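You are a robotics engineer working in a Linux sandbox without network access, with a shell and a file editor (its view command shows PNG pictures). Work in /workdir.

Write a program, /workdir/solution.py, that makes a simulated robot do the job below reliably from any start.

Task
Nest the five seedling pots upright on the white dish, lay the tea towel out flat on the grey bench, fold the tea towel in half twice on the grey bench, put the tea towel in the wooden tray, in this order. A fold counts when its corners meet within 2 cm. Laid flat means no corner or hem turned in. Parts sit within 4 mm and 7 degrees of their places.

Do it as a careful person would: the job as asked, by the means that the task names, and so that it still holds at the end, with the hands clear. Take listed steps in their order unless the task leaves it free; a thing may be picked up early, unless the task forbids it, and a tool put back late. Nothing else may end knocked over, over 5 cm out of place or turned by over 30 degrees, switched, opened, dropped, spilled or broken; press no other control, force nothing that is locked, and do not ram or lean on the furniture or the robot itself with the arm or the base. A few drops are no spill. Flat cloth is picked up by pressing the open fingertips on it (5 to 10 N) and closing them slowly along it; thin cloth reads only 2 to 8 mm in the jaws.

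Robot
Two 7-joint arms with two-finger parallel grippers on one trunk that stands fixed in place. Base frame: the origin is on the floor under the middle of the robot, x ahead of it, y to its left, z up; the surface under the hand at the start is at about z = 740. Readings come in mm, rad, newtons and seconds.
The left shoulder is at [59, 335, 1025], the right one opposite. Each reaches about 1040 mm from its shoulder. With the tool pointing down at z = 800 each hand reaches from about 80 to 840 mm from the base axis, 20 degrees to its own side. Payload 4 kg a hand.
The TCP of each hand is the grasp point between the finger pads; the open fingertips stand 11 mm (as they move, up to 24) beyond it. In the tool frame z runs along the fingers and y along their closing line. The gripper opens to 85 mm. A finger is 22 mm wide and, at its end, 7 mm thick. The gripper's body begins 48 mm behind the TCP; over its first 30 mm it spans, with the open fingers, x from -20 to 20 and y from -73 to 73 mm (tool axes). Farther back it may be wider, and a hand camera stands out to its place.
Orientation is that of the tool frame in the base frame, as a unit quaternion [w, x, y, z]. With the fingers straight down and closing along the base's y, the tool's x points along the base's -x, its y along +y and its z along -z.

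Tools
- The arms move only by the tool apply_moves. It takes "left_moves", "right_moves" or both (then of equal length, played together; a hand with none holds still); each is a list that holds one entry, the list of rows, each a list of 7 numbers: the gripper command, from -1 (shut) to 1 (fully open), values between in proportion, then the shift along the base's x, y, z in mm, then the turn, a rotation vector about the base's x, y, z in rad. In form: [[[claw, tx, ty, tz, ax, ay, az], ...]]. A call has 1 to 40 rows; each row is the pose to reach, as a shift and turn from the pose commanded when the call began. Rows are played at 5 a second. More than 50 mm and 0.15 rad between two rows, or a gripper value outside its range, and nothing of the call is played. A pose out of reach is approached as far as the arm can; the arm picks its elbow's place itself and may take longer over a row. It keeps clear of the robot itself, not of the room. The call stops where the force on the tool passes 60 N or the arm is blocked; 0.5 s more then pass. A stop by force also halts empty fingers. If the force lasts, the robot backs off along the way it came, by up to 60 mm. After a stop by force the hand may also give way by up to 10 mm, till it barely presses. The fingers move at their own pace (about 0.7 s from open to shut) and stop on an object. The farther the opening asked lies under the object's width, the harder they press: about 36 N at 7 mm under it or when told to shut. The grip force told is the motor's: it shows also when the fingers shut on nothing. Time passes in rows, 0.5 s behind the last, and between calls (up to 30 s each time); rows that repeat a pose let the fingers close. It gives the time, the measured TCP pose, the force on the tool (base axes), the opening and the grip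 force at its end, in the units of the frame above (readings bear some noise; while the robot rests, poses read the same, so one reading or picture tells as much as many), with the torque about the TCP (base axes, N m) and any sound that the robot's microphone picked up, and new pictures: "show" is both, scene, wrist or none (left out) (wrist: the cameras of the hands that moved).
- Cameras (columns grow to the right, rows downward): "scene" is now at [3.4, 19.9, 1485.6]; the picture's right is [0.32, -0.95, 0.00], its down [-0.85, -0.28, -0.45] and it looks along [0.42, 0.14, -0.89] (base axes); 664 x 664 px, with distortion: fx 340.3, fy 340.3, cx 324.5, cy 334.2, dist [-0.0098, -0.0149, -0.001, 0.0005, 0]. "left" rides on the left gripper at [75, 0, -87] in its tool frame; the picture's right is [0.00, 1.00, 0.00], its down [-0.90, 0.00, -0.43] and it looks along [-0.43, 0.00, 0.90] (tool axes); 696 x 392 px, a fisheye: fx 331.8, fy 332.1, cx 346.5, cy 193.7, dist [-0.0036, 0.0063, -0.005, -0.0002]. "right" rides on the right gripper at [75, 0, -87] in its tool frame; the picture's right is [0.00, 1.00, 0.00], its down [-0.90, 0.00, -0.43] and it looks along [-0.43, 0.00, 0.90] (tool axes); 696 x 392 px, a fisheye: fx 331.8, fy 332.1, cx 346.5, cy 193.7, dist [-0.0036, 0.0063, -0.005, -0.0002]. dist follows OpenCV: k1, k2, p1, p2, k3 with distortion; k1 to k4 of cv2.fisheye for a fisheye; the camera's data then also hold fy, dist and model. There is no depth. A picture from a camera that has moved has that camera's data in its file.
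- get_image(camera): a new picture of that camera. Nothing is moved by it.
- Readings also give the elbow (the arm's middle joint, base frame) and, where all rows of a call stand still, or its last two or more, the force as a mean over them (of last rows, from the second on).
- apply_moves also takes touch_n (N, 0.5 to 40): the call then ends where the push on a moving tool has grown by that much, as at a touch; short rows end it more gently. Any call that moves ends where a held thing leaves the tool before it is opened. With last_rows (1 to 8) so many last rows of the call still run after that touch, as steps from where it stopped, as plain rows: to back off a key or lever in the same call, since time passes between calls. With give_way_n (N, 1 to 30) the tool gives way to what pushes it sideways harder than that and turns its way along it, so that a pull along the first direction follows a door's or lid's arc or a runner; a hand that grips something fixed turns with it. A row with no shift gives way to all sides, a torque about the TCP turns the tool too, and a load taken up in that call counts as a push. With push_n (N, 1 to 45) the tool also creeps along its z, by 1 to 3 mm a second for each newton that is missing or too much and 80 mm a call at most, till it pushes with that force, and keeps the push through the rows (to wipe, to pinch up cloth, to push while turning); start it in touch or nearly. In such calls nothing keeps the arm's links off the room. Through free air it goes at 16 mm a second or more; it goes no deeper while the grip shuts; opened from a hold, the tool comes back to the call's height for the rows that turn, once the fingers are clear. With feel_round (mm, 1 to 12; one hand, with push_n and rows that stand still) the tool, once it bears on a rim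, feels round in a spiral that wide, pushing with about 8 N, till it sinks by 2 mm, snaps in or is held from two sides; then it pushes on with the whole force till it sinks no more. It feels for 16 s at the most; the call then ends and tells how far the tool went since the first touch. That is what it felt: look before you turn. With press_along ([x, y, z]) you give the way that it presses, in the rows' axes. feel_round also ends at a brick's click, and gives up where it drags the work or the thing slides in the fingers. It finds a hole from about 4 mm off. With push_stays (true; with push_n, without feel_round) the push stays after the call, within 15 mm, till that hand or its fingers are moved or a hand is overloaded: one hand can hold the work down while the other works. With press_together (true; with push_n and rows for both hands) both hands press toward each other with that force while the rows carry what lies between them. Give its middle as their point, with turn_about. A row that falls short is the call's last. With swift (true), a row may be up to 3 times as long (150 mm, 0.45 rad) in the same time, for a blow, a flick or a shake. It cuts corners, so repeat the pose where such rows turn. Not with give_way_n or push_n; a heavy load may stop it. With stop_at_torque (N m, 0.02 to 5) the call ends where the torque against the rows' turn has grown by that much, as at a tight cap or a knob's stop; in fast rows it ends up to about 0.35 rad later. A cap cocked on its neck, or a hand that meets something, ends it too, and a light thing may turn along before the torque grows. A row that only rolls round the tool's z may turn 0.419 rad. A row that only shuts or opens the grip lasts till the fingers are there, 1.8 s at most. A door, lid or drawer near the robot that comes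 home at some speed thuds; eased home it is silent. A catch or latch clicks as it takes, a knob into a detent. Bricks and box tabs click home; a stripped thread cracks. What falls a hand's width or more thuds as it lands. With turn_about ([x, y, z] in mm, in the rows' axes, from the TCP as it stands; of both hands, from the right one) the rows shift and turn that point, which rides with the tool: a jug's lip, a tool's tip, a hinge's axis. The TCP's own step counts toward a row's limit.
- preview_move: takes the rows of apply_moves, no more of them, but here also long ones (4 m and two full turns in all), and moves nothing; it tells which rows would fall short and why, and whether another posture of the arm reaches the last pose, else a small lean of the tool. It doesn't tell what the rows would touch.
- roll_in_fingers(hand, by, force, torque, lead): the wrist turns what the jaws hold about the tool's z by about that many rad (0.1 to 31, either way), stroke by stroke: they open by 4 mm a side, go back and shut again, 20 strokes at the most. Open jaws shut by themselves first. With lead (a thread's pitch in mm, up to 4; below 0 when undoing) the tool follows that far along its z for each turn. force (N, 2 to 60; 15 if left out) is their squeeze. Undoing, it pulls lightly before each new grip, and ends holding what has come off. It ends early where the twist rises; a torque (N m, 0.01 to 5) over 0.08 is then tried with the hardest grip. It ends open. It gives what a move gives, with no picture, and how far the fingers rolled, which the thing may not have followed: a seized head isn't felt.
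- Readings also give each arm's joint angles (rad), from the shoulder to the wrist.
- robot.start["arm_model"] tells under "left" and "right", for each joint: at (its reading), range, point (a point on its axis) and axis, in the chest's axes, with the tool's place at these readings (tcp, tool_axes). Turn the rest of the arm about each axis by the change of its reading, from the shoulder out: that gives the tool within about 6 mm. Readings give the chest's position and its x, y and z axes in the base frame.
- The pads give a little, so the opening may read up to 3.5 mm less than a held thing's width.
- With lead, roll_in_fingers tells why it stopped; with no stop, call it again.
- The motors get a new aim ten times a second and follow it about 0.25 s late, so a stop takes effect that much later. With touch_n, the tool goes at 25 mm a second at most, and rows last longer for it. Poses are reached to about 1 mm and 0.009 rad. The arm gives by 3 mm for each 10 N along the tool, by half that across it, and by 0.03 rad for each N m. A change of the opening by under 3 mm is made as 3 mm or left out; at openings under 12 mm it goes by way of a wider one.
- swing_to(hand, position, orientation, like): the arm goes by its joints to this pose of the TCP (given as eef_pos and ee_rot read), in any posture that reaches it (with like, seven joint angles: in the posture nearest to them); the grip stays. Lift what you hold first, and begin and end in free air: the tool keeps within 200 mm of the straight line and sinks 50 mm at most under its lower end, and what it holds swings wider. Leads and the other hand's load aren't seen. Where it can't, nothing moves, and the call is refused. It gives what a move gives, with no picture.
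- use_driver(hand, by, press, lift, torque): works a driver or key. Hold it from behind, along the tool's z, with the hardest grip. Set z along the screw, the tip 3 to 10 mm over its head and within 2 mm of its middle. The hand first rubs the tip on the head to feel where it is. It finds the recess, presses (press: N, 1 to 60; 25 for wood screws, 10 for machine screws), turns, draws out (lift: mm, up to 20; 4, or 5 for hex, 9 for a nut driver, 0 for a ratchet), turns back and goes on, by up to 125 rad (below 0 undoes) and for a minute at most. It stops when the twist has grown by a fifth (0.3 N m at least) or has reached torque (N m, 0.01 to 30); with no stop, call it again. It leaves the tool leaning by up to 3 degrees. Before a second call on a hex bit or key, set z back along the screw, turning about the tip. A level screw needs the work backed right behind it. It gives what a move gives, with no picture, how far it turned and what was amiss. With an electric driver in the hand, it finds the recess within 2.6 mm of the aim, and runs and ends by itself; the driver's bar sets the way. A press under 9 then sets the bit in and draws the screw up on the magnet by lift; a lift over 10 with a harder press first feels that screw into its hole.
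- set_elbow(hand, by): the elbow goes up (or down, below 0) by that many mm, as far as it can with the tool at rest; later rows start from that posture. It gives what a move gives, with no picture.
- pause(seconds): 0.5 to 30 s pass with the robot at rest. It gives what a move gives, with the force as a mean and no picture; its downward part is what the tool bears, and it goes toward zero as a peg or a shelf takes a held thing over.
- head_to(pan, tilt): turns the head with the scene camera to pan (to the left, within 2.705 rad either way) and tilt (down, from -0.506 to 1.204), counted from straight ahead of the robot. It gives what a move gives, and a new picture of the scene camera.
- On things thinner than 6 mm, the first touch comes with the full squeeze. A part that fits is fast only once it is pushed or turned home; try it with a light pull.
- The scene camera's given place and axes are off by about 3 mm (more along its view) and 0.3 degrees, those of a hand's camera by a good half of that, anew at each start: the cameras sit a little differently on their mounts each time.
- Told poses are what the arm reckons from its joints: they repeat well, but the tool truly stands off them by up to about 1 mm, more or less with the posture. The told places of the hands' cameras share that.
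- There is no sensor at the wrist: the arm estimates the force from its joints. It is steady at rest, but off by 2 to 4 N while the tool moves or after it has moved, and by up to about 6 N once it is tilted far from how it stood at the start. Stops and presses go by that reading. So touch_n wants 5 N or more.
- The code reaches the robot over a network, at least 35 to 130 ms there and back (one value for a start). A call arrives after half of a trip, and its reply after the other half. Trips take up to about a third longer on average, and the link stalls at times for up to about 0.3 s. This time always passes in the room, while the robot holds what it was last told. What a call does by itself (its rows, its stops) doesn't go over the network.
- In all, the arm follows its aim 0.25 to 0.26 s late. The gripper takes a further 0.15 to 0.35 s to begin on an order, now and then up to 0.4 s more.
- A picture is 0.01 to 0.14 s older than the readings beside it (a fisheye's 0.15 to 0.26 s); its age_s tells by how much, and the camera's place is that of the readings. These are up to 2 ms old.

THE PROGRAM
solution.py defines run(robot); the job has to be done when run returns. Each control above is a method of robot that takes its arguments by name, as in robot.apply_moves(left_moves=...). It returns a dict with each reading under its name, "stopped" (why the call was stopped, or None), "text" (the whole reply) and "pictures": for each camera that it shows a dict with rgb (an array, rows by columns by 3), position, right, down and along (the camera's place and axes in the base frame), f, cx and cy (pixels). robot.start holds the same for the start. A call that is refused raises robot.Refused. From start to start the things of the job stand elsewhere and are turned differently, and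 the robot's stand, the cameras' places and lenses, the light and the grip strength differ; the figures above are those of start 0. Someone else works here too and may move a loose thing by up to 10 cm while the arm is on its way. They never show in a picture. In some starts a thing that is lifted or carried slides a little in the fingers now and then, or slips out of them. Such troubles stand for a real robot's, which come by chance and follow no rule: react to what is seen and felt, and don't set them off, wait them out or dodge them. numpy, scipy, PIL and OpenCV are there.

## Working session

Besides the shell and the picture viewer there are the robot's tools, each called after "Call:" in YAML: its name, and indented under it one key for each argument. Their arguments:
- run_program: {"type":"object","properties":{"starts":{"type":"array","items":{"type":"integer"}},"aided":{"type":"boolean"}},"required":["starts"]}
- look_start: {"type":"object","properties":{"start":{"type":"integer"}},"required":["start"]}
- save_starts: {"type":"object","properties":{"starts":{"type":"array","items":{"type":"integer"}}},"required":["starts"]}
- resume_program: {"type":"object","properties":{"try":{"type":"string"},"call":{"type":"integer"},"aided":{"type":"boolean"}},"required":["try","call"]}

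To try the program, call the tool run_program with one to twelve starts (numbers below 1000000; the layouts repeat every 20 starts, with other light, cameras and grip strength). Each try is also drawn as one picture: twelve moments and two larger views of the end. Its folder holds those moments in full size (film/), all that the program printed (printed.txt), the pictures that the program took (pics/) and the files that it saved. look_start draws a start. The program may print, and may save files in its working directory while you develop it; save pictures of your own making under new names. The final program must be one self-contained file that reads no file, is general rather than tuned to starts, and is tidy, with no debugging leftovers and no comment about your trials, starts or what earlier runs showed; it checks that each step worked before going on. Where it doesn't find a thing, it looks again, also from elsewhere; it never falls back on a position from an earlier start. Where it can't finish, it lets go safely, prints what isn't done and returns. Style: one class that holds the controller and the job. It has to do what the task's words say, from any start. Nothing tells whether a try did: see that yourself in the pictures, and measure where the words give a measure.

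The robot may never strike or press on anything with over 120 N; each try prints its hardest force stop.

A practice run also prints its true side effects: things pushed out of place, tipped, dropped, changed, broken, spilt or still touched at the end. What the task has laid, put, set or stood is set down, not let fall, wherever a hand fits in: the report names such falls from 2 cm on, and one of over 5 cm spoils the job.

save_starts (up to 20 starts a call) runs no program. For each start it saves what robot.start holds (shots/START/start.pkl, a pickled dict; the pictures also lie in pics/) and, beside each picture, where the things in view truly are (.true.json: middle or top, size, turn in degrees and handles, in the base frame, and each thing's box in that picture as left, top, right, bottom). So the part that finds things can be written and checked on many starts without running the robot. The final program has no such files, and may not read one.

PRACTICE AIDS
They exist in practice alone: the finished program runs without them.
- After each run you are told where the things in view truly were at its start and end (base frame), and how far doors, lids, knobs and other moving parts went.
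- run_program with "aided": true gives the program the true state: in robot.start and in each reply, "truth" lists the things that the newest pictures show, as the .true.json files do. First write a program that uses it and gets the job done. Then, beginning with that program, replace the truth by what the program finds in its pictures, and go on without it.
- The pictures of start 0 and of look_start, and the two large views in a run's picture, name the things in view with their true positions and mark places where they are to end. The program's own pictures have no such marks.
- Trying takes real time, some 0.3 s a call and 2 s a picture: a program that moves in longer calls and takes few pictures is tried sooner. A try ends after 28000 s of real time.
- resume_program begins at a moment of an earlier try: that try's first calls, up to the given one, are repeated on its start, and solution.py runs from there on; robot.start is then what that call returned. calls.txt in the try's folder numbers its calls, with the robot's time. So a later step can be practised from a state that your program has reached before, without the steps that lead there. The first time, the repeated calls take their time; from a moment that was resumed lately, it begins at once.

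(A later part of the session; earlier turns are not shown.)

```bash
cd /workdir && cat dev/dry.py && cat dev/x11.py && cat dev/wrap.py
```

```text
"""Kinematic dry run with stubbed vision: catches Python errors, reach problems and arm clashes."""
import sys,json,pickle,inspect; sys.path.insert(0,'dev')
import numpy as np, main, geo
from main import *
def seg(a,b,c,d):
    t=np.linspace(0,1,12)[:,None]; return np.linalg.norm((a+t*(b-a))[:,None]-(c+t*(d-c))[None],axis=2).min()
class Fake:
    class Refused(Exception): pass
    def __init__(s,S):
        s.start=S; s.q={h:np.array(S[h+'_joint angles']) for h in HANDS}; s.gap={h:85 for h in HANDS}; s.t=0; s.said={}
        s.cmd={h:geo.fk(h,s.q[h])[:2] for h in HANDS}; s.start=dict(S,**s.read())
    def read(s):
        o={'stopped':None,'time_s':s.t}
        for h in HANDS:
            P,R=s.cmd[h]; x,y,z,w=Rotation.from_matrix(R).as_quat()
            o.update({h+'_eef_pos':P,h+'_ee_rot':[w,x,y,z],h+'_finger_gap':max(3,s.gap[h]),h+'_contact_force':[0,0,12],h+'_joint angles':list(s.q[h]),h+'_finger_force':0})
        return o
    def say(s,kind,v):
        f=[x for x in inspect.stack() if x.function not in ('say','apply_moves','play','move','go','travel','carry','carry_pairs','press','pinch','bear_down','slide','shut','arc','stroke')][0]
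        k=(f.function,f.lineno,kind); s.said[k]=max(s.said.get(k,-1e9),round(v,2))
    def apply_moves(s,left_moves=None,right_moves=None,**k):
        mv={h:m[0] for h,m in zip(HANDS,(left_moves,right_moves)) if m}
        base=dict(s.cmd); n=len(list(mv.values())[0]); assert n<=40
        for h,m in mv.items():
            m=np.array([[0]*7]+m); assert np.linalg.norm(np.diff(m[:,1:4],axis=0),axis=1).max()<=50
            r=Rotation.from_rotvec(m[:,4:]); assert (r[1:]*r[:-1].inv()).magnitude().max()<=0.15
        for i in range(n):
            for h,m in mv.items():
                p=base[h][0]+m[i][1:4]; r=Rotation.from_rotvec(m[i][4:])*Rotation.from_matrix(base[h][1])
                q=s.q[h].copy(); q[2]*=0.9
                s.q[h],e,er=geo.ik(h,p,r,q,40); s.cmd[h]=p,r.as_matrix(); s.gap[h]=(m[i][0]+1)*42.5
                if e>2 or er>0.02: s.say(h+' short',e+100*er)
            C={}
            for h in HANDS:
                P,R,pts,_=geo.fk(h,s.q[h])
                C[h]=[(pts[1],pts[3],50),(pts[3],pts[5],47),(pts[5],P-R[:,2]*100,47),(P-R[:,2]*100,P+R[:,2]*15,22),(P-R[:,2]*110+R[:,0]*30,P-R[:,2]*100+R[:,0]*80,28),(P-R[:,2]*150,P-R[:,2]*150-R[:,0]*55,28)]
            N=['upper','fore','wrist','fingers','camera','back']
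            d,i1,i2=min((seg(a,b,c,e)-r1-r2,i1,i2) for i1,(a,b,r1) in enumerate(C['left']) for i2,(c,e,r2) in enumerate(C['right']))
            if d<20: s.say(f'clash {N[i1]}/{N[i2]}',-d)
            for h in HANDS:
                d=min(seg(a,b,np.array([3,10,740.]),np.array([3,20,1520.]))-r-50 for a,b,r in C[h])
                if d<0: s.say('trunk',-d)
                if s.stack is not None:
                    d=min(seg(a,b,s.stack-[0,0,100],s.stack)-r-29 for a,b,r in C[h])
                    if d<30: s.say('stack',-d)
        s.t+=n*.2+.5
        return s.read()
    stack=None
    def head_to(s,**k): return s.read()
    def swing_to(s,hand,like,**k):
        P,R=s.cmd[hand]; s.q[hand]=geo.ik(hand,P,Rotation.from_matrix(R),like)[0]; s.say('swing '+hand,1); return s.read()
    def pause(s,**k): return s.read()
    def get_image(s,camera): return s.start
DX,DY=0,0
def go(n):
    S=pickle.load(open(f'shots/{n}/start.pkl','rb'))
    T=json.load(open(f'shots/{n}/pics/000_left.true.json'))['things']+json.load(open(f'shots/{n}/pics/000_scene.true.json'))['things']
    pots=list({complex(*t['centre'][:2]) for t in T if t['name']=='seedling pot'}); dish=[complex(*t['centre'][:2]) for t in T if t['name']=='white dish'][0]
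    main.find_pots=lambda pic,z:list(pots); main.find_dish=lambda *a:(dish,1); main.fit_rim=lambda pic,l,g,z,*a:(g,z,1)
    def fs(pic,plane,count,width,window,guess,reach,angles):
        ax=heading(np.mean(angles)); return guess-ax*complex(window[0]+window[1],window[2]+window[3])/2,ax,1
    main.find_stripes=fs; main.hanging_outline=lambda *a:np.array([900.]); main.lowest_tip=lambda *a:np.array([540+DX,DY,950.])
    def fc(pic,guess,side,bearings,reach,least=0):
        ax=heading(np.mean(bearings)); return Corner(guess-ax*(26+35j*side),ax,bool(ax.real>0),True)
    main.stripe_reach=lambda *a:np.array([1.,1.]); main.find_corner=fc; main.find_edge=lambda *a:181.
    tr=[t for t in T if t['name']=='wooden tray'][0]; ax=heading(np.radians(tr['yaw'])); ax=ax if abs(ax.real)>.7 else 1j*ax
    main.find_tray=lambda p:(complex(*tr['centre'][:2]),ax*np.sign(ax.real),315,235)
    R=Fake(S)
    ns=dict(vars(main),log=lambda *a:0,rnd=str,traceback=__import__('traceback'))
    exec('class X(Job):\n    pass\n'+(open('dev/'+EXTRA).read() if EXTRA else ''),ns)
    class D(ns['X']):
        layout=n; own=np.array([[500,40,741],[500,45,741],[500,380,741],[500,385,741.]]); truth=[dict(name='tea towel',corners=[[280,50,741],[520,50,741],[280,230,741],[520,230,741]])]
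        DRY=True
        def let_go(s):
            import traceback; traceback.print_exc(); raise SystemExit
        def survey_half(s,m,w):
            y=m.imag; s.own=np.array([[620,y-172,741],[615,y-177,741],[615,y+167,741],[620,y+172,741.]])
            return ns['X'].survey_half(s,m,w)
        def take_lowest(s,h): Job.take_lowest(s,h); return 570
        def has_pot(s): return True
        def locate_stack(s,pic): pass
        def flatten(s): R.stack=np.array([dish.real,dish.imag,850]); return Job.flatten(s)
    D(R).work()
    print(n,'time',round(R.t)); 
    for k,v in R.said.items(): print('   ',k,v)
EXTRA=sys.argv[1] if not sys.argv[1].isdigit() else ''
for n in sys.argv[1+bool(EXTRA):]: go(int(n))
    ORDER = [0, 2, 3, 4, 9, 10, 12, 13, 14, 17, 1, 8, 5, 11, 15, 19, 6, 7, 16, 18]
    index = property(lambda s: s.ORDER.index(s.layout) + s.folds)
    GAP2 = property(lambda s: (80, 85)[s.index % 2])
    BIAS = property(lambda s: (0, 4)[s.index // 2 % 2])
    LEAN3 = property(lambda s: (-0.55, -0.1)[(s.index + s.index // 4) % 2])
    folds = 0
    watch = DRY = False
    LAST = 600

    def c(self):
        return self.own[:, 0] + 1j * self.own[:, 1]

    def nest_pots(self):
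        self.locate_dish()

    def stow(self, *a):
        log("== stow")
        self.dragging = True
        Job.stow(self, *a)
        self.dragging = False

    def check(self, good, complaint):
        f = __import__("sys")._getframe(1).f_locals
        log("CHECK", good, complaint, *[f"{k} {rnd(list(f[k].values()) if isinstance(f[k], dict) else f[k])}" for k in ("quality", "end", "first", "reach", "left", "right") if k in f])

    def carry_pairs(self, pairs, **options):
        if getattr(self, "dragging", False):
            log("SHUT3", self.opening("left"), self.opening("right"))
            self.dragging = False
            for k in (slice(0, 1), slice(1, 3)):
                Job.carry_pairs(self, pairs[k], step=10)
                self.look("scene")
                log("HANG", self.own[self.order].astype(int).tolist())
            pairs = pairs[3:]
        Job.carry_pairs(self, pairs, **options)
        if self.watch:
            self.look("scene")
            if len(getattr(self, "order", ())):
                log("HANG", self.own[self.order].astype(int).tolist())

    def let_go(self):
        log("== let_go", traceback.format_exc().splitlines()[-1])
        self.watch, self.order = False, []
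        Job.let_go(self)
        if self.now["time_s"] > self.LAST:
            raise RuntimeError("enough")

    def fold_and_stow(self):
        Job.fold_and_stow(self)
        if not self.DRY:
            raise Trouble("done")

    def fold_once(self, hems):
        log("== fold_once")
        self.watch = True
        self.folds += 1
        return Job.fold_once(self, hems)

    def survey_half(self, crease, white):
        log("== survey_half")
        places = Job.survey_half(self, crease, white)
        c = self.c()
        top, bottom = (sorted(c[k], key=lambda p: p.imag) for k in (([1, 2], [0, 3]) if white else ([0, 3], [1, 2])))
        log("RES1 bias", self.BIAS, white, rnd(np.array(top) - bottom), "top", rnd(top), "pinch off", rnd(places["left"].imag - c.imag.mean()))
        self.order = [int(np.flatnonzero(c == p)[0]) for p in (top[1], bottom[1], bottom[0], top[0])]
        if abs(np.array(top) - bottom).max() > 40:
            raise Trouble("bad first fold")
        return places

    def pinch(self, spots, gap, push=9.0, layers=1):
        if layers == 1:
            return Job.pinch(self, spots, gap, push, layers)
        before = self.c()[self.order]
        Job.pinch(self, spots, gap, push, layers)
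        self.look("left")
        log("SHUT2", gap, self.opening("left"), self.opening("right"), "moved", rnd(self.c()[self.order] - before))

    def survey_quarter(self, hand, middle, axis, white, z):
        log("== survey_quarter", hand)
        with suppress(Trouble):
            self.travel({hand: [self.rise(hand, 900), self.over(hand, middle + 170 * axis, 900, np.angle(axis), 85, -0.4 * axis), self.over(hand, middle + 170 * axis, 810, np.angle(axis), 85, -0.4 * axis)]}, hold=1)
            self.look(hand)
        out = Job.survey_quarter(self, hand, middle, axis, white, z)
        c = self.c()[self.order]
        log("RES2" if hand == "left" else "RES3", self.GAP2, self.LEAN3, "spread", rnd(abs(c[:, None] - c).max()), rnd((c - c[0]) / axis), "z", self.own[self.order, 2],
            "corner", rnd((c[0] - middle) / axis), "crease", rnd((out[0] - middle) / axis), rnd(out[1] / axis))
        if abs(c[:, None] - c).max() > 50 and not self.DRY:
            raise Trouble("bad second fold")
        return out


# ---------------------------------------------------------------- development harness
import inspect, json, pickle, time, traceback

LAYOUTS = @LAYOUTS@
T0 = time.time()
LOG = open("log.txt", "w")


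def rnd(v):
    if isinstance(v, (tuple, list)):
        return "(" + ", ".join(rnd(x) for x in v) + ")"
    if isinstance(v, np.ndarray):
        return rnd(v.tolist()) if v.ndim else rnd(v.item())
    if isinstance(v, complex):
        return f"{v.real:.1f}{v.imag:+.1f}j" if abs(v) > 1.01 or v == 0 else f"<{np.degrees(np.angle(v)):.1f}"
    if isinstance(v, (float, np.floating)):
        return f"{v:.2f}" if abs(v) < 10 else f"{v:.1f}"
    return str(v)[:60]


def log(*a):
    print(*a, file=LOG, flush=True)


def traced(f):
    def g(*a, **k):
        out = f(*a, **k)
        log("     ", f.__name__, "->", rnd(out))
        return out
    return g


for _n in @TRACED@:
    if _n in globals():
        globals()[_n] = traced(globals()[_n])


def where():
    skip = ("where", "play", "move", "go", "travel", "carry", "carry_pairs", "look", "g", "<dictcomp>", "<listcomp>", "<genexpr>", "overview", "pinch", "<lambda>", "press", "press_in_line")
    f = inspect.currentframe()
    while f.f_code.co_name in skip:
        f = f.f_back
    return f"{f.f_code.co_name}_{f.f_lineno}"


class Counter:
    def __init__(self, robot):
        self.robot, self.start, self.Refused, self.n = robot, robot.start, robot.Refused, 0

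    def __getattr__(self, name):
        def call(**k):
            self.n += 1
            return getattr(self.robot, name)(**k)
        return call


def staged(name):
    def g(self, *a):
        log(f"== {name}{rnd(a)[:40]} after call {self.robot.n}")
        return getattr(Job, name)(self, *a)
    return g


class Dev(Job):
    def __init__(self, robot):
        super().__init__(Counter(robot))
        self.layout = LAYOUTS[min(LAYOUTS, key=lambda k: abs(np.array(k) - robot.start["left_eef_pos"][:2]).sum())]
        self.shots, self.calls, self.truth = 0, 0, []

    def play(self, rows, options):
        try:
            ok = super().play(rows, options)
        except Trouble as t:
            log("TROUBLE", where(), t, self.now.get("stopped"))
            raise
        s = self.now
        log(f"{s['time_s']:.0f}s/{time.time()-T0:.0f} {where()}", *[
            f"| {h[0]} {rnd(self.place(h))} z{self.height(h):.1f} F{s[h+'_contact_force']} gap {s[h+'_finger_gap']} gf {s[h+'_finger_force']:.0f}"
            + (f" MISS {self.miss({h: rows[-1][h]}):.0f}" if self.miss({h: rows[-1][h]}) > 8 and not options else "")
            for h in rows[0]], ("STOP " + s["stopped"][:90]) if s["stopped"] else "")
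        return ok

    def look(self, camera):
        r = self.robot.get_image(camera=camera)
        pic = r["pictures"][camera]
        self.shots += 1
        self.truth = r.get("truth") or []
        name = f"s{self.shots:03d}_{where()}_{camera}"
        keep = {k: v for k, v in self.now.items() if k not in ("pictures", "text", "arm_model", "truth")}
        pickle.dump({"pic": pic, "truth": self.truth, "state": keep}, open(name + ".pkl", "wb"))
        t = [t for t in self.truth if t["name"] == "tea towel"]
        if t:
            self.own = np.array(t[0]["own_corners"])
        log("   ", name, *([np.array(t[0]["own_corners"]).astype(int).tolist(), "open", t[0].get("lies_open")] if t and "pot" not in name else []))
        return with_layers(pic)

@EXTRA@

for _n in @STAGES@:
    if hasattr(Job, _n) and _n not in vars(Dev):
        setattr(Dev, _n, staged(_n))
RESUME = @RESUME@


def run(robot):
    job = Dev(robot)
    try:
        key = min(RESUME, key=lambda k: abs(np.array(k) - [*robot.start["left_eef_pos"], *robot.start["right_eef_pos"]]).sum()) if RESUME and robot.start["time_s"] > 0 else None
        if key:
            name, args, state, job.robot.n = pickle.loads(RESUME[key])
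            vars(job).update(state)
            log("resumed at", name, job.robot.n, "time", robot.start["time_s"])
            job.resumed(name, args)
        else:
            job.work()
    except Exception:
        log(traceback.format_exc())
        print(traceback.format_exc()[-300:])
        job.look("scene")
```

```bash
cd /workdir && sed -n 1,420p dev/main.py
```

```text
"""Nest the seedling pots on the dish, lay the tea towel flat, fold it twice and put it in the tray.

Places and directions in a plane are complex numbers, x + iy in the base frame. A hand's pose is the
place and height of its shut fingertips, the bearing of its camera, its lean and its opening.
"""
import re
from collections import namedtuple
from contextlib import suppress

import cv2
import numpy as np
from scipy import ndimage, optimize
from scipy.spatial.transform import Rotation

HANDS = ("left", "right")
OTHER = {"left": "right", "right": "left"}
SIDE = {"left": 1, "right": -1}
INWARD = {"left": -np.pi / 2, "right": np.pi / 2}
SHOULDER = {"left": 59 + 335j, "right": 59 - 335j}
SHOULDER_Z = 1025.0
TIP = 24.0
WRIST = 334.0
BENCH = 740.0
FOOT = 540 + 0j

POT_RADIUS, POT_HEIGHT, POT_PITCH, POTS = 29.0, 56.0, 18.0, 5
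POT_PARTS = (((8.5, 29.0), (-8.5, 29.0)), ((-8.5, 24.5), (-47.5, 17.0)))
LYING_TILT, LYING_COLLAR = 1.26, 30.0
DISH_RADIUS, DISH_HEIGHT, DISH_FLOOR = 37.0, 12.0, 4.0
LENGTH, WIDTH = 492.0, 340.0
FOLDED_LENGTH, FOLDED_WIDTH = 244.0, 166.0
PERIOD, BAND = 49.2, 13.0
PEAK = 2.18
TAIL = 20.0
SWAY = (0.17, 0.34, 0.17, 0, -0.24, 0, 0.12, 0, -0.05, 0)
HEM = {False: BAND / 2, True: PERIOD - BAND / 2}

Corner = namedtuple("Corner", "at axis white out")


class Trouble(Exception):
    """A step did not work."""


def pose(at=np.nan, z=np.nan, yaw=np.nan, lean=np.nan, gap=np.nan):
    """A way point; what is left out stays as it is."""
    return np.array([at, z, yaw, lean, gap], complex)


def heading(angle):
    return np.exp(1j * angle)


def unit(vector):
    return vector / max(abs(vector), 1e-9)


def tilt(lean):
    return Rotation.from_rotvec([lean.imag, -lean.real, 0])


def tool_frame(way):
    """The TCP and the rotation of a pose."""
    turn = tilt(way[3]) * Rotation.from_euler("xz", [np.pi, way[2].real])
    return np.array([way[0].real, way[0].imag, way[1].real]) - turn.apply([0, 0, TIP]), turn


def level(z):
    """The map from places to points of a level plane."""
    return lambda at: np.stack([at.real, at.imag, np.full(np.shape(at), float(z))], -1)


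def upright(foot, along):
    """The map from (length + i height) to points of an upright plane."""
    return lambda at: np.stack([foot.real + along.real * at.real, foot.imag + along.imag * at.real, at.imag], -1)


def grid(u0, u1, v0, v1, step):
    return np.arange(u0, u1 + 0.01, step)[:, None] + 1j * np.arange(v0, v1 + 0.01, step)


def project(pic, points):
    rel = points - pic["position"]
    x, y, z = rel @ pic["right"], rel @ pic["down"], rel @ pic["along"]
    k = pic["dist"]
    if pic["model"] == "fisheye":
        r = np.hypot(x, y) + 1e-9
        t = np.arctan2(r, z)
        scale = t * np.polyval([k[3], k[2], k[1], k[0], 1], t * t) / r
        u, v = x * scale, y * scale
    else:
        a, b = x / np.maximum(z, 1e-3), y / np.maximum(z, 1e-3)
        r2 = np.minimum(a * a + b * b, 2.5)
        scale = np.polyval([k[4], k[1], k[0], 1], r2)
        u = a * scale + 2 * k[2] * a * b + k[3] * (r2 + 2 * a * a)
        v = b * scale + k[2] * (r2 + 2 * b * b) + 2 * k[3] * a * b
    return np.clip(pic["f"] * u + pic["cx"], -9, 9999), np.clip(pic["fy"] * v + pic["cy"], -9, 9999)


def sample(pic, layer, points):
    """A layer of the picture at a 2-D array of points; NaN where they are out of view."""
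    u, v = project(pic, points)
    return cv2.remap(pic[layer], u.astype(np.float32), v.astype(np.float32), cv2.INTER_LINEAR, borderValue=np.nan)


def with_layers(pic):
    """Adds colour layers that are measured against the bench, so light and colour cast drop out."""
    pic = dict(pic, colour=cv2.GaussianBlur(np.asarray(pic["rgb"], np.float32), (0, 0), 0.6) + 4)
    seen = sample(pic, "colour", level(BENCH)(grid(220, 900, -400, 750, 12))).reshape(-1, 3)
    seen = seen[np.all(seen > 0, axis=1)]
    if len(seen) < 50:
        seen = pic["colour"].reshape(-1, 3)
    white = np.median(seen[seen.min(1) >= np.median(seen.min(1))], 0)
    red, green, blue = np.moveaxis(pic["colour"] / white, 2, 0).astype(np.float32)
    dark = np.maximum(red, blue) < 0.22
    pic["light"] = np.log((red + green + blue) / 3)
    pic["red"] = np.log(red / green)
    pic["yellow"] = np.log(green / blue)
    pic["blue"] = np.where(dark, np.nan, np.clip((1 - red / blue) / 0.55, 0, 1)).astype(np.float32)
    return pic


def descend(cost, start, step):
    simplex = start + np.vstack([np.zeros(len(start)), step * np.eye(len(start))])
    return optimize.minimize(cost, start, method="Nelder-Mead", options=dict(initial_simplex=simplex, xatol=0.2))


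def camera_place(pic):
    return complex(*pic["position"][:2])


def fit_rim(pic, layer, guess, z, radius, spread):
    """Fits a circle to where a layer falls off, on the side away from the camera.

    Gives its centre, the height at which it has the known radius, and the share of it that fits.
    """
    centre, size = guess, radius
    for reach in (8, 4):
        rays = unit(centre - camera_place(pic)) * heading(np.linspace(-spread, spread, 60))
        steps = size + np.arange(-reach, reach, 0.25)
        values = sample(pic, layer, level(z)(centre + rays[:, None] * steps))
        if layer == "red":
            values = np.minimum(values, 0.55)
        fall = -ndimage.gaussian_filter1d(np.nan_to_num(values, nan=9), 3, axis=1, order=1)
        edge = centre + rays * steps[fall.argmax(1)]
        fit = optimize.least_squares(lambda p: abs(edge - p[0] - 1j * p[1]) - p[2],
                                     [centre.real, centre.imag, size], loss="cauchy", f_scale=0.5)
        centre, size = complex(*fit.x[:2]), fit.x[2]
    scale = radius / size
    good = (abs(fit.fun) < 1.0) & (fall.max(1) > 0.003)
    return (camera_place(pic) + (centre - camera_place(pic)) * scale,
            pic["position"][2] + (z - pic["position"][2]) * scale, good.mean())


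def ring(inner, outer, step):
    half = step * np.ceil(outer / step)
    r = abs(grid(-half, half, -half, half, step))
    mask = ((r >= inner) & (r <= outer)).astype(np.float32)
    return mask / mask.sum()


def find_pots(pic, z):
    """Places of the pot rims that show at a height."""
    cells = grid(170, 900, -450, 900, 2.0)
    clay = (sample(pic, "red", level(z)(cells)) > 0.45).astype(np.float32)
    inside = cv2.filter2D(clay, -1, ring(0, POT_RADIUS - 2, 2.0))
    score = inside - 0.6 * cv2.filter2D(clay, -1, ring(POT_RADIUS + 1, POT_RADIUS + 7, 2.0))
    pots = []
    while score.max() > 0.55:
        pots.append(cells.flat[score.argmax()])
        score[abs(cells - pots[-1]) < 1.8 * POT_RADIUS] = 0
    return pots


def fit_lying_pot(pic, guess):
    """The middle of a lying pot's collar, the bearing of its mouth, and the share of its outline that fits."""
    clay, circle = pic["red"] > 0.25, heading(np.arange(20) * np.pi / 10)
    parts = [np.vstack([level(z)(radius * circle) for z, radius in part]) for part in POT_PARTS]

    def misfit(p):
        drawn = np.zeros(clay.shape, np.uint8)
        for part in parts:
            points = tilt(-LYING_TILT * heading(p[2] / 30)).apply(part) + [p[0], p[1], BENCH + LYING_COLLAR]
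            cv2.fillConvexPoly(drawn, cv2.convexHull(np.c_[project(pic, points)].round().astype(np.int32)), 1)
        return -clay[drawn > 0].sum() / max(drawn.sum(), 1)

    starts = [np.array([at.real, at.imag, 30 * angle]) for angle in np.arange(8) * np.pi / 4
              for at in [guess + 12 * heading(angle)]]
    fit = min((descend(misfit, start, 8) for start in starts), key=lambda fit: fit.fun)
    return complex(*fit.x[:2]), fit.x[2] / 30, -fit.fun


def find_edge(pic, around):
    """How far ahead the bench begins."""
    cells = around.imag * 1j + grid(130, 260, -150, 150, 1.0)
    light = np.nan_to_num(sample(pic, "light", level(BENCH)(cells)))
    return np.median(cells.real[ndimage.gaussian_filter1d(light, 2, axis=0, order=1).argmax(0), 0])


def find_tray(pic):
    """The tray's middle, its long axis, its length and its width, or None."""
    cells = grid(190, 900, -550, 750, 2.0)
    red, yellow = (sample(pic, layer, level(BENCH + 28)(cells)) for layer in ("red", "yellow"))
    wood = ndimage.binary_opening((red > 0.17) & (red < 0.5) & (yellow > 0.3) & (yellow < 1.0), np.ones((4, 4)))
    labels, _ = ndimage.label(wood)
    for k in np.argsort(-np.bincount(labels.ravel())[1:])[:3]:
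        spots = cells[labels == k + 1]
        centre, size, angle = cv2.minAreaRect(np.c_[spots.real, spots.imag].astype(np.float32))
        if 200 < min(size) < 275 and 280 < max(size) < 350:
            axis = heading(np.radians(angle)) * (1 if size[0] > size[1] else 1j)
            return complex(*centre), axis * np.sign(axis.real), max(size), min(size)
    return None


def find_dish(pic, around, reach):
    """The best match for a colourless disc that is lighter than its surround all the way round."""
    cells = around + grid(-reach - 45, reach + 45, -reach - 45, reach + 45, 1.5)
    points = level(BENCH + DISH_HEIGHT)(cells)
    light = sample(pic, "light", points)
    plain = (abs(sample(pic, "red", points)) < 0.15) & (light > -0.8)
    light = cv2.GaussianBlur(np.where(plain, light, np.nan), (0, 0), 0.8)
    steps = []
    for ray in heading(np.arange(24) * np.pi / 12):
        inner, outer = (ray * r / 1.5 for r in (DISH_RADIUS - 3, DISH_RADIUS + 3))
        steps.append(np.roll(light, (-round(inner.real), -round(inner.imag)), (0, 1))
                     - np.roll(light, (-round(outer.real), -round(outer.imag)), (0, 1)))
    score = np.clip(np.nan_to_num(steps), -0.1, 0.06).mean(0) / 0.06
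    score[cv2.filter2D(plain.astype(np.float32), -1, ring(0, DISH_RADIUS - 4, 1.5)) < 0.9] = 0
    score[abs(cells - around) > reach] = 0
    return cells.flat[score.argmax()], score.max()


def stripe_depth(at, count, width):
    """How far inside the stripes a place is; the first stripe runs from 0 to i * width."""
    nearest = np.clip(np.round(at.real / PERIOD), 0, count - 1) * PERIOD
    return np.minimum(BAND / 2 - abs(at.real - nearest), abs(width) / 2 - abs(at.imag - width / 2))


def find_stripes(pic, plane, count, width, window, guess, reach, angles):
    """Fits the part of the stripe pattern inside a window.

    Gives the end of the first stripe, the direction across the stripes, and how well they fit (0 to 1).
    """
    step = 3.0
    cells = grid(*window, step)
    middle = cells.mean()
    pattern = np.clip(stripe_depth(cells, count, width) / 2, -1, 1).astype(np.float32)
    reach = step * round(reach / step)
    wide = grid(window[0] - reach, window[1] + reach, window[2] - reach, window[3] + reach, step)
    best = (-np.inf,)
    for angle in angles:
        blue = np.nan_to_num(sample(pic, "blue", plane(guess + heading(angle) * (wide - middle))))
        _, score, _, (j, i) = cv2.minMaxLoc(cv2.matchTemplate(blue, pattern, cv2.TM_CCORR))
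        if score > best[0]:
            best = score, guess + heading(angle) * (wide[i, j] - cells[0, 0]), angle
    cells = grid(*window, 1.5)
    depth = stripe_depth(cells, count, width)
    pattern = np.clip(depth / 2, -1, 1)
    arm = abs(cells[0, 0] - middle)

    def seen(p):
        return np.nan_to_num(sample(pic, "blue", plane(complex(p[0], p[1]) + heading(p[2] / arm) * (cells - middle))))

    fit = descend(lambda p: -(seen(p) * pattern).mean(), np.array([best[1].real, best[1].imag, best[2] * arm]), 3)
    blue = seen(fit.x) > 0.5
    quality = blue[depth > 2.5].mean() - blue[depth < -3].sum() / (depth > 0).sum()
    axis = heading(fit.x[2] / arm)
    return complex(*fit.x[:2]) - axis * middle, axis, quality


def sharp_rise(profile):
    """The highest rise near the middle of a profile, over and above the slope beside it."""
    smooth = ndimage.uniform_filter1d(profile, 4)
    rise = smooth[6:] - smooth[:-6]
    return (rise[6:-6] - np.maximum(np.minimum(rise[:-12], rise[12:]), 0)).max()


def white_corner(pic, tip, axis, side):
    """Whether both edges of a white corner show at a place, and whether they run on right to its tip.

    They are compared with the long edge between the first two stripes.
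    """
    cells = grid(-14, 80, -14, 66, 1.0)
    points = level(BENCH + 2)(tip + axis * (cells.real + 1j * side * cells.imag))
    light, red, yellow = (sample(pic, layer, points) for layer in ("light", "red", "yellow"))
    if not (light[16:43] > np.median(light[39:43]) - 0.45).all() or yellow[16:43].max() > 0.4:
        return False, False
    cloth = light + 2 * red + yellow
    least = np.fmax(0.01, np.array([0.3, 0.2]) * sharp_rise(cloth[69:94, :29].mean(0)))
    edges = sharp_rise(cloth[18:43, :29].mean(0)), sharp_rise(cloth[:29, 22:].mean(1))
    ends = sharp_rise(cloth[16:29, :29].mean(0)), sharp_rise(cloth[:29, 16:29].mean(1))
    return all(edges > least), sum(ends) > min(sum(edges) / 2, 0.04)


def find_corner(pic, guess, side, bearings, reach, span=60, least=0.6):
    """A corner of the towel: its place, its long edge's direction, whether its hem is white and its tip lies out."""
    window = (-51, span, *sorted((-30 * side, 70 * side)))
    end, axis, quality = find_stripes(pic, level(BENCH + 2), 2, side * WIDTH, window, guess, reach, bearings)
    if quality < least:
        raise Trouble("a corner of the towel does not show")
    white, out = map(bool, white_corner(pic, end - axis * HEM[True], axis, side))
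    if not white:
        tip = level(BENCH + 2)(end + axis * grid(-3, 3, *sorted((2 * side, 11 * side)), 1.0))
        out = bool(sample(pic, "blue", tip).mean() > 0.5)
    return Corner(end - axis * HEM[white], axis, white, out)


def side_by_side(left, right, distance):
    """Whether two places lie across the bench from each other, about as far apart as they do on the flat towel."""
    return -70 < abs(left - right) - distance < 25 and abs(np.angle((left - right) / 1j)) < 0.5


def lies_flat(far, near):
    """Whether all four tips lie out, as far apart as the towel is wide and long, with one white hem and one blue."""
    return (all(corner.out for hem in (far, near) for corner in hem.values())
            and all(abs(abs(hem["left"].at - hem["right"].at) - WIDTH) < 14 for hem in (far, near))
            and all(abs(abs(far[hand].at - near[hand].at) - LENGTH) < 12 for hand in HANDS)
            and far["left"].white == far["right"].white != near["left"].white == near["right"].white)


def stripe_reach(pic, z, start, along, out):
    """How far the stripes of any layer reach beyond a line, at the near and at the far end of the folded towel."""
    cells = grid(-10, FOLDED_LENGTH + 10, -45, 45, 1.0)
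    blue = sample(pic, "blue", level(z)(start + along * cells.real + out * cells.imag)) > 0.5
    reach = np.where(ndimage.binary_opening(blue, np.ones((5, 1))), cells.imag + 0.5, -45).max(1)
    return np.array([reach[:80].max(), reach[-115:].max()])


def hanging_outline(before, after, plane, cells):
    """For each column of an upright plane, how far down the cloth has come between two pictures."""
    points = plane(cells)
    old, new = (np.sqrt(np.exp(sample(pic, "light", points))) * 2 for pic in (before, after))
    plain = [(sample(pic, "red", points) < 0.2) & (sample(pic, "yellow", points) < 0.35) for pic in (before, after)]
    blue = sample(after, "blue", points) > 0.5
    change = new - old * np.nanmedian(new / old)
    sharp, busy = (np.nan_to_num(ndimage.gaussian_gradient_magnitude(layer, 1.2)) for layer in (change, old))
    sharp = (sharp > max(0.008, 3.5 * np.median(sharp)) + 0.2 * busy) & ndimage.binary_erosion(plain[1], iterations=4)
    cloth = ndimage.binary_opening(sharp | plain[1] & (abs(change) > 0.2) | blue, np.ones((2, 2)))
    labels, _ = ndimage.label(ndimage.binary_dilation(cloth, iterations=2))
    joined = np.bincount(labels.ravel(), (blue | cloth & (cells.imag > cells.imag.max() - 45)).ravel()) > 30
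    return np.where(joined[labels] & cloth, cells.imag + 3, np.inf).min(1)


def lowest_tip(outlines, heights, eye, plane, cells):
    """The lowest tip of a cloth that was seen at three heights, or None; a nearer tip seems to sink faster."""
    across, last = cells.real[:, 0], outlines[-1]
    tips = []
    for k in np.flatnonzero((last == ndimage.minimum_filter1d(last, 31)) & (last < last.min() + 40)):
        column = across[(abs(across - across[k]) < 15) & (last < last[k] + 3)].mean()
        seen = np.array([outline[abs(across - column) < 9].min() for outline in outlines])
        if np.isfinite(seen).all() and abs(seen[0] + seen[2] - 2 * seen[1]) < 7:
            depth = (heights[0] - heights[2]) / max(seen[0] - seen[2], 1)
            if 0.45 < depth < 1.6:
                tips.append(eye + depth * (plane(np.array(column + 1j * seen[2])) - eye))
    return min(tips, key=lambda tip: tip[2], default=None)


class Job:
    def __init__(self, robot):
        self.robot = robot
        self.now = robot.start
        self.yaw = {hand: np.pi for hand in HANDS}
        self.gap = {hand: 85.0 for hand in HANDS}
        self.nested = 0
        self.skew = 0

    # Moving and looking

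    def state(self, hand):
        w, x, y, z = self.now[hand + "_ee_rot"]
        turn = Rotation.from_quat([x, y, z, w])
        axis = turn.apply([0, 0, 1])
        tip = np.array(self.now[hand + "_eef_pos"]) + TIP * axis
        lean = unit(complex(*axis[:2])) * np.arccos(np.clip(-axis[2], -1, 1))
        side = complex(*(tilt(lean).inv() * turn).apply([1, 0, 0])[:2])
        self.yaw[hand] += np.angle(side / heading(self.yaw[hand]))
        return pose(complex(*tip[:2]), tip[2], self.yaw[hand], lean, self.gap[hand])

    def place(self, hand):
        return self.state(hand)[0]

    def height(self, hand):
        return self.state(hand)[1].real

    def opening(self, hand):
        return self.now[hand + "_finger_gap"]

    def move(self, ways, step=44.0, hold=0, **options):
        """Takes the hands together through their way points; False where the robot stopped early."""
        goals, legs = {hand: self.state(hand) for hand in ways}, []
        for k in range(max(map(len, ways.values()))):
            points = {hand: way[min(k, len(way) - 1)] for hand, way in ways.items()}
            goals = {hand: np.where(np.isnan(points[hand]), goals[hand], points[hand]) for hand in ways}
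            legs.append(goals)
        while legs:
            rows = [{hand: self.state(hand) for hand in ways}]
            while legs and len(rows) <= 34:
                here, there = rows[-1], legs[0]
                change = [abs(there[hand] - here[hand]) for hand in ways]
                count = int(np.ceil(max(max(np.hypot(c[0], c[1]) / step, (c[2] + c[3]) / 0.14, 1) for c in change)))
                fits = min(count, 35 - len(rows))
                rows += [{hand: here[hand] + (there[hand] - here[hand]) * (k + 1) / count for hand in ways}
                         for k in range(fits)]
                if fits == count:
                    legs.pop(0)
            if not self.play(rows + ([] if legs else rows[-1:] * hold), options):
                return False
            if legs and self.miss(rows[-1]) > 40:
                raise Trouble("a pose is out of reach")
        if not options and self.miss(goals) > 25:
            raise Trouble("a pose is out of reach")
        return True

    def play(self, rows, options):
        moves = {}
        for hand in rows[0]:
            start, facing = tool_frame(rows[0][hand])
            lines = []
            for row in rows[1:]:
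                tcp, turn = tool_frame(row[hand])
```

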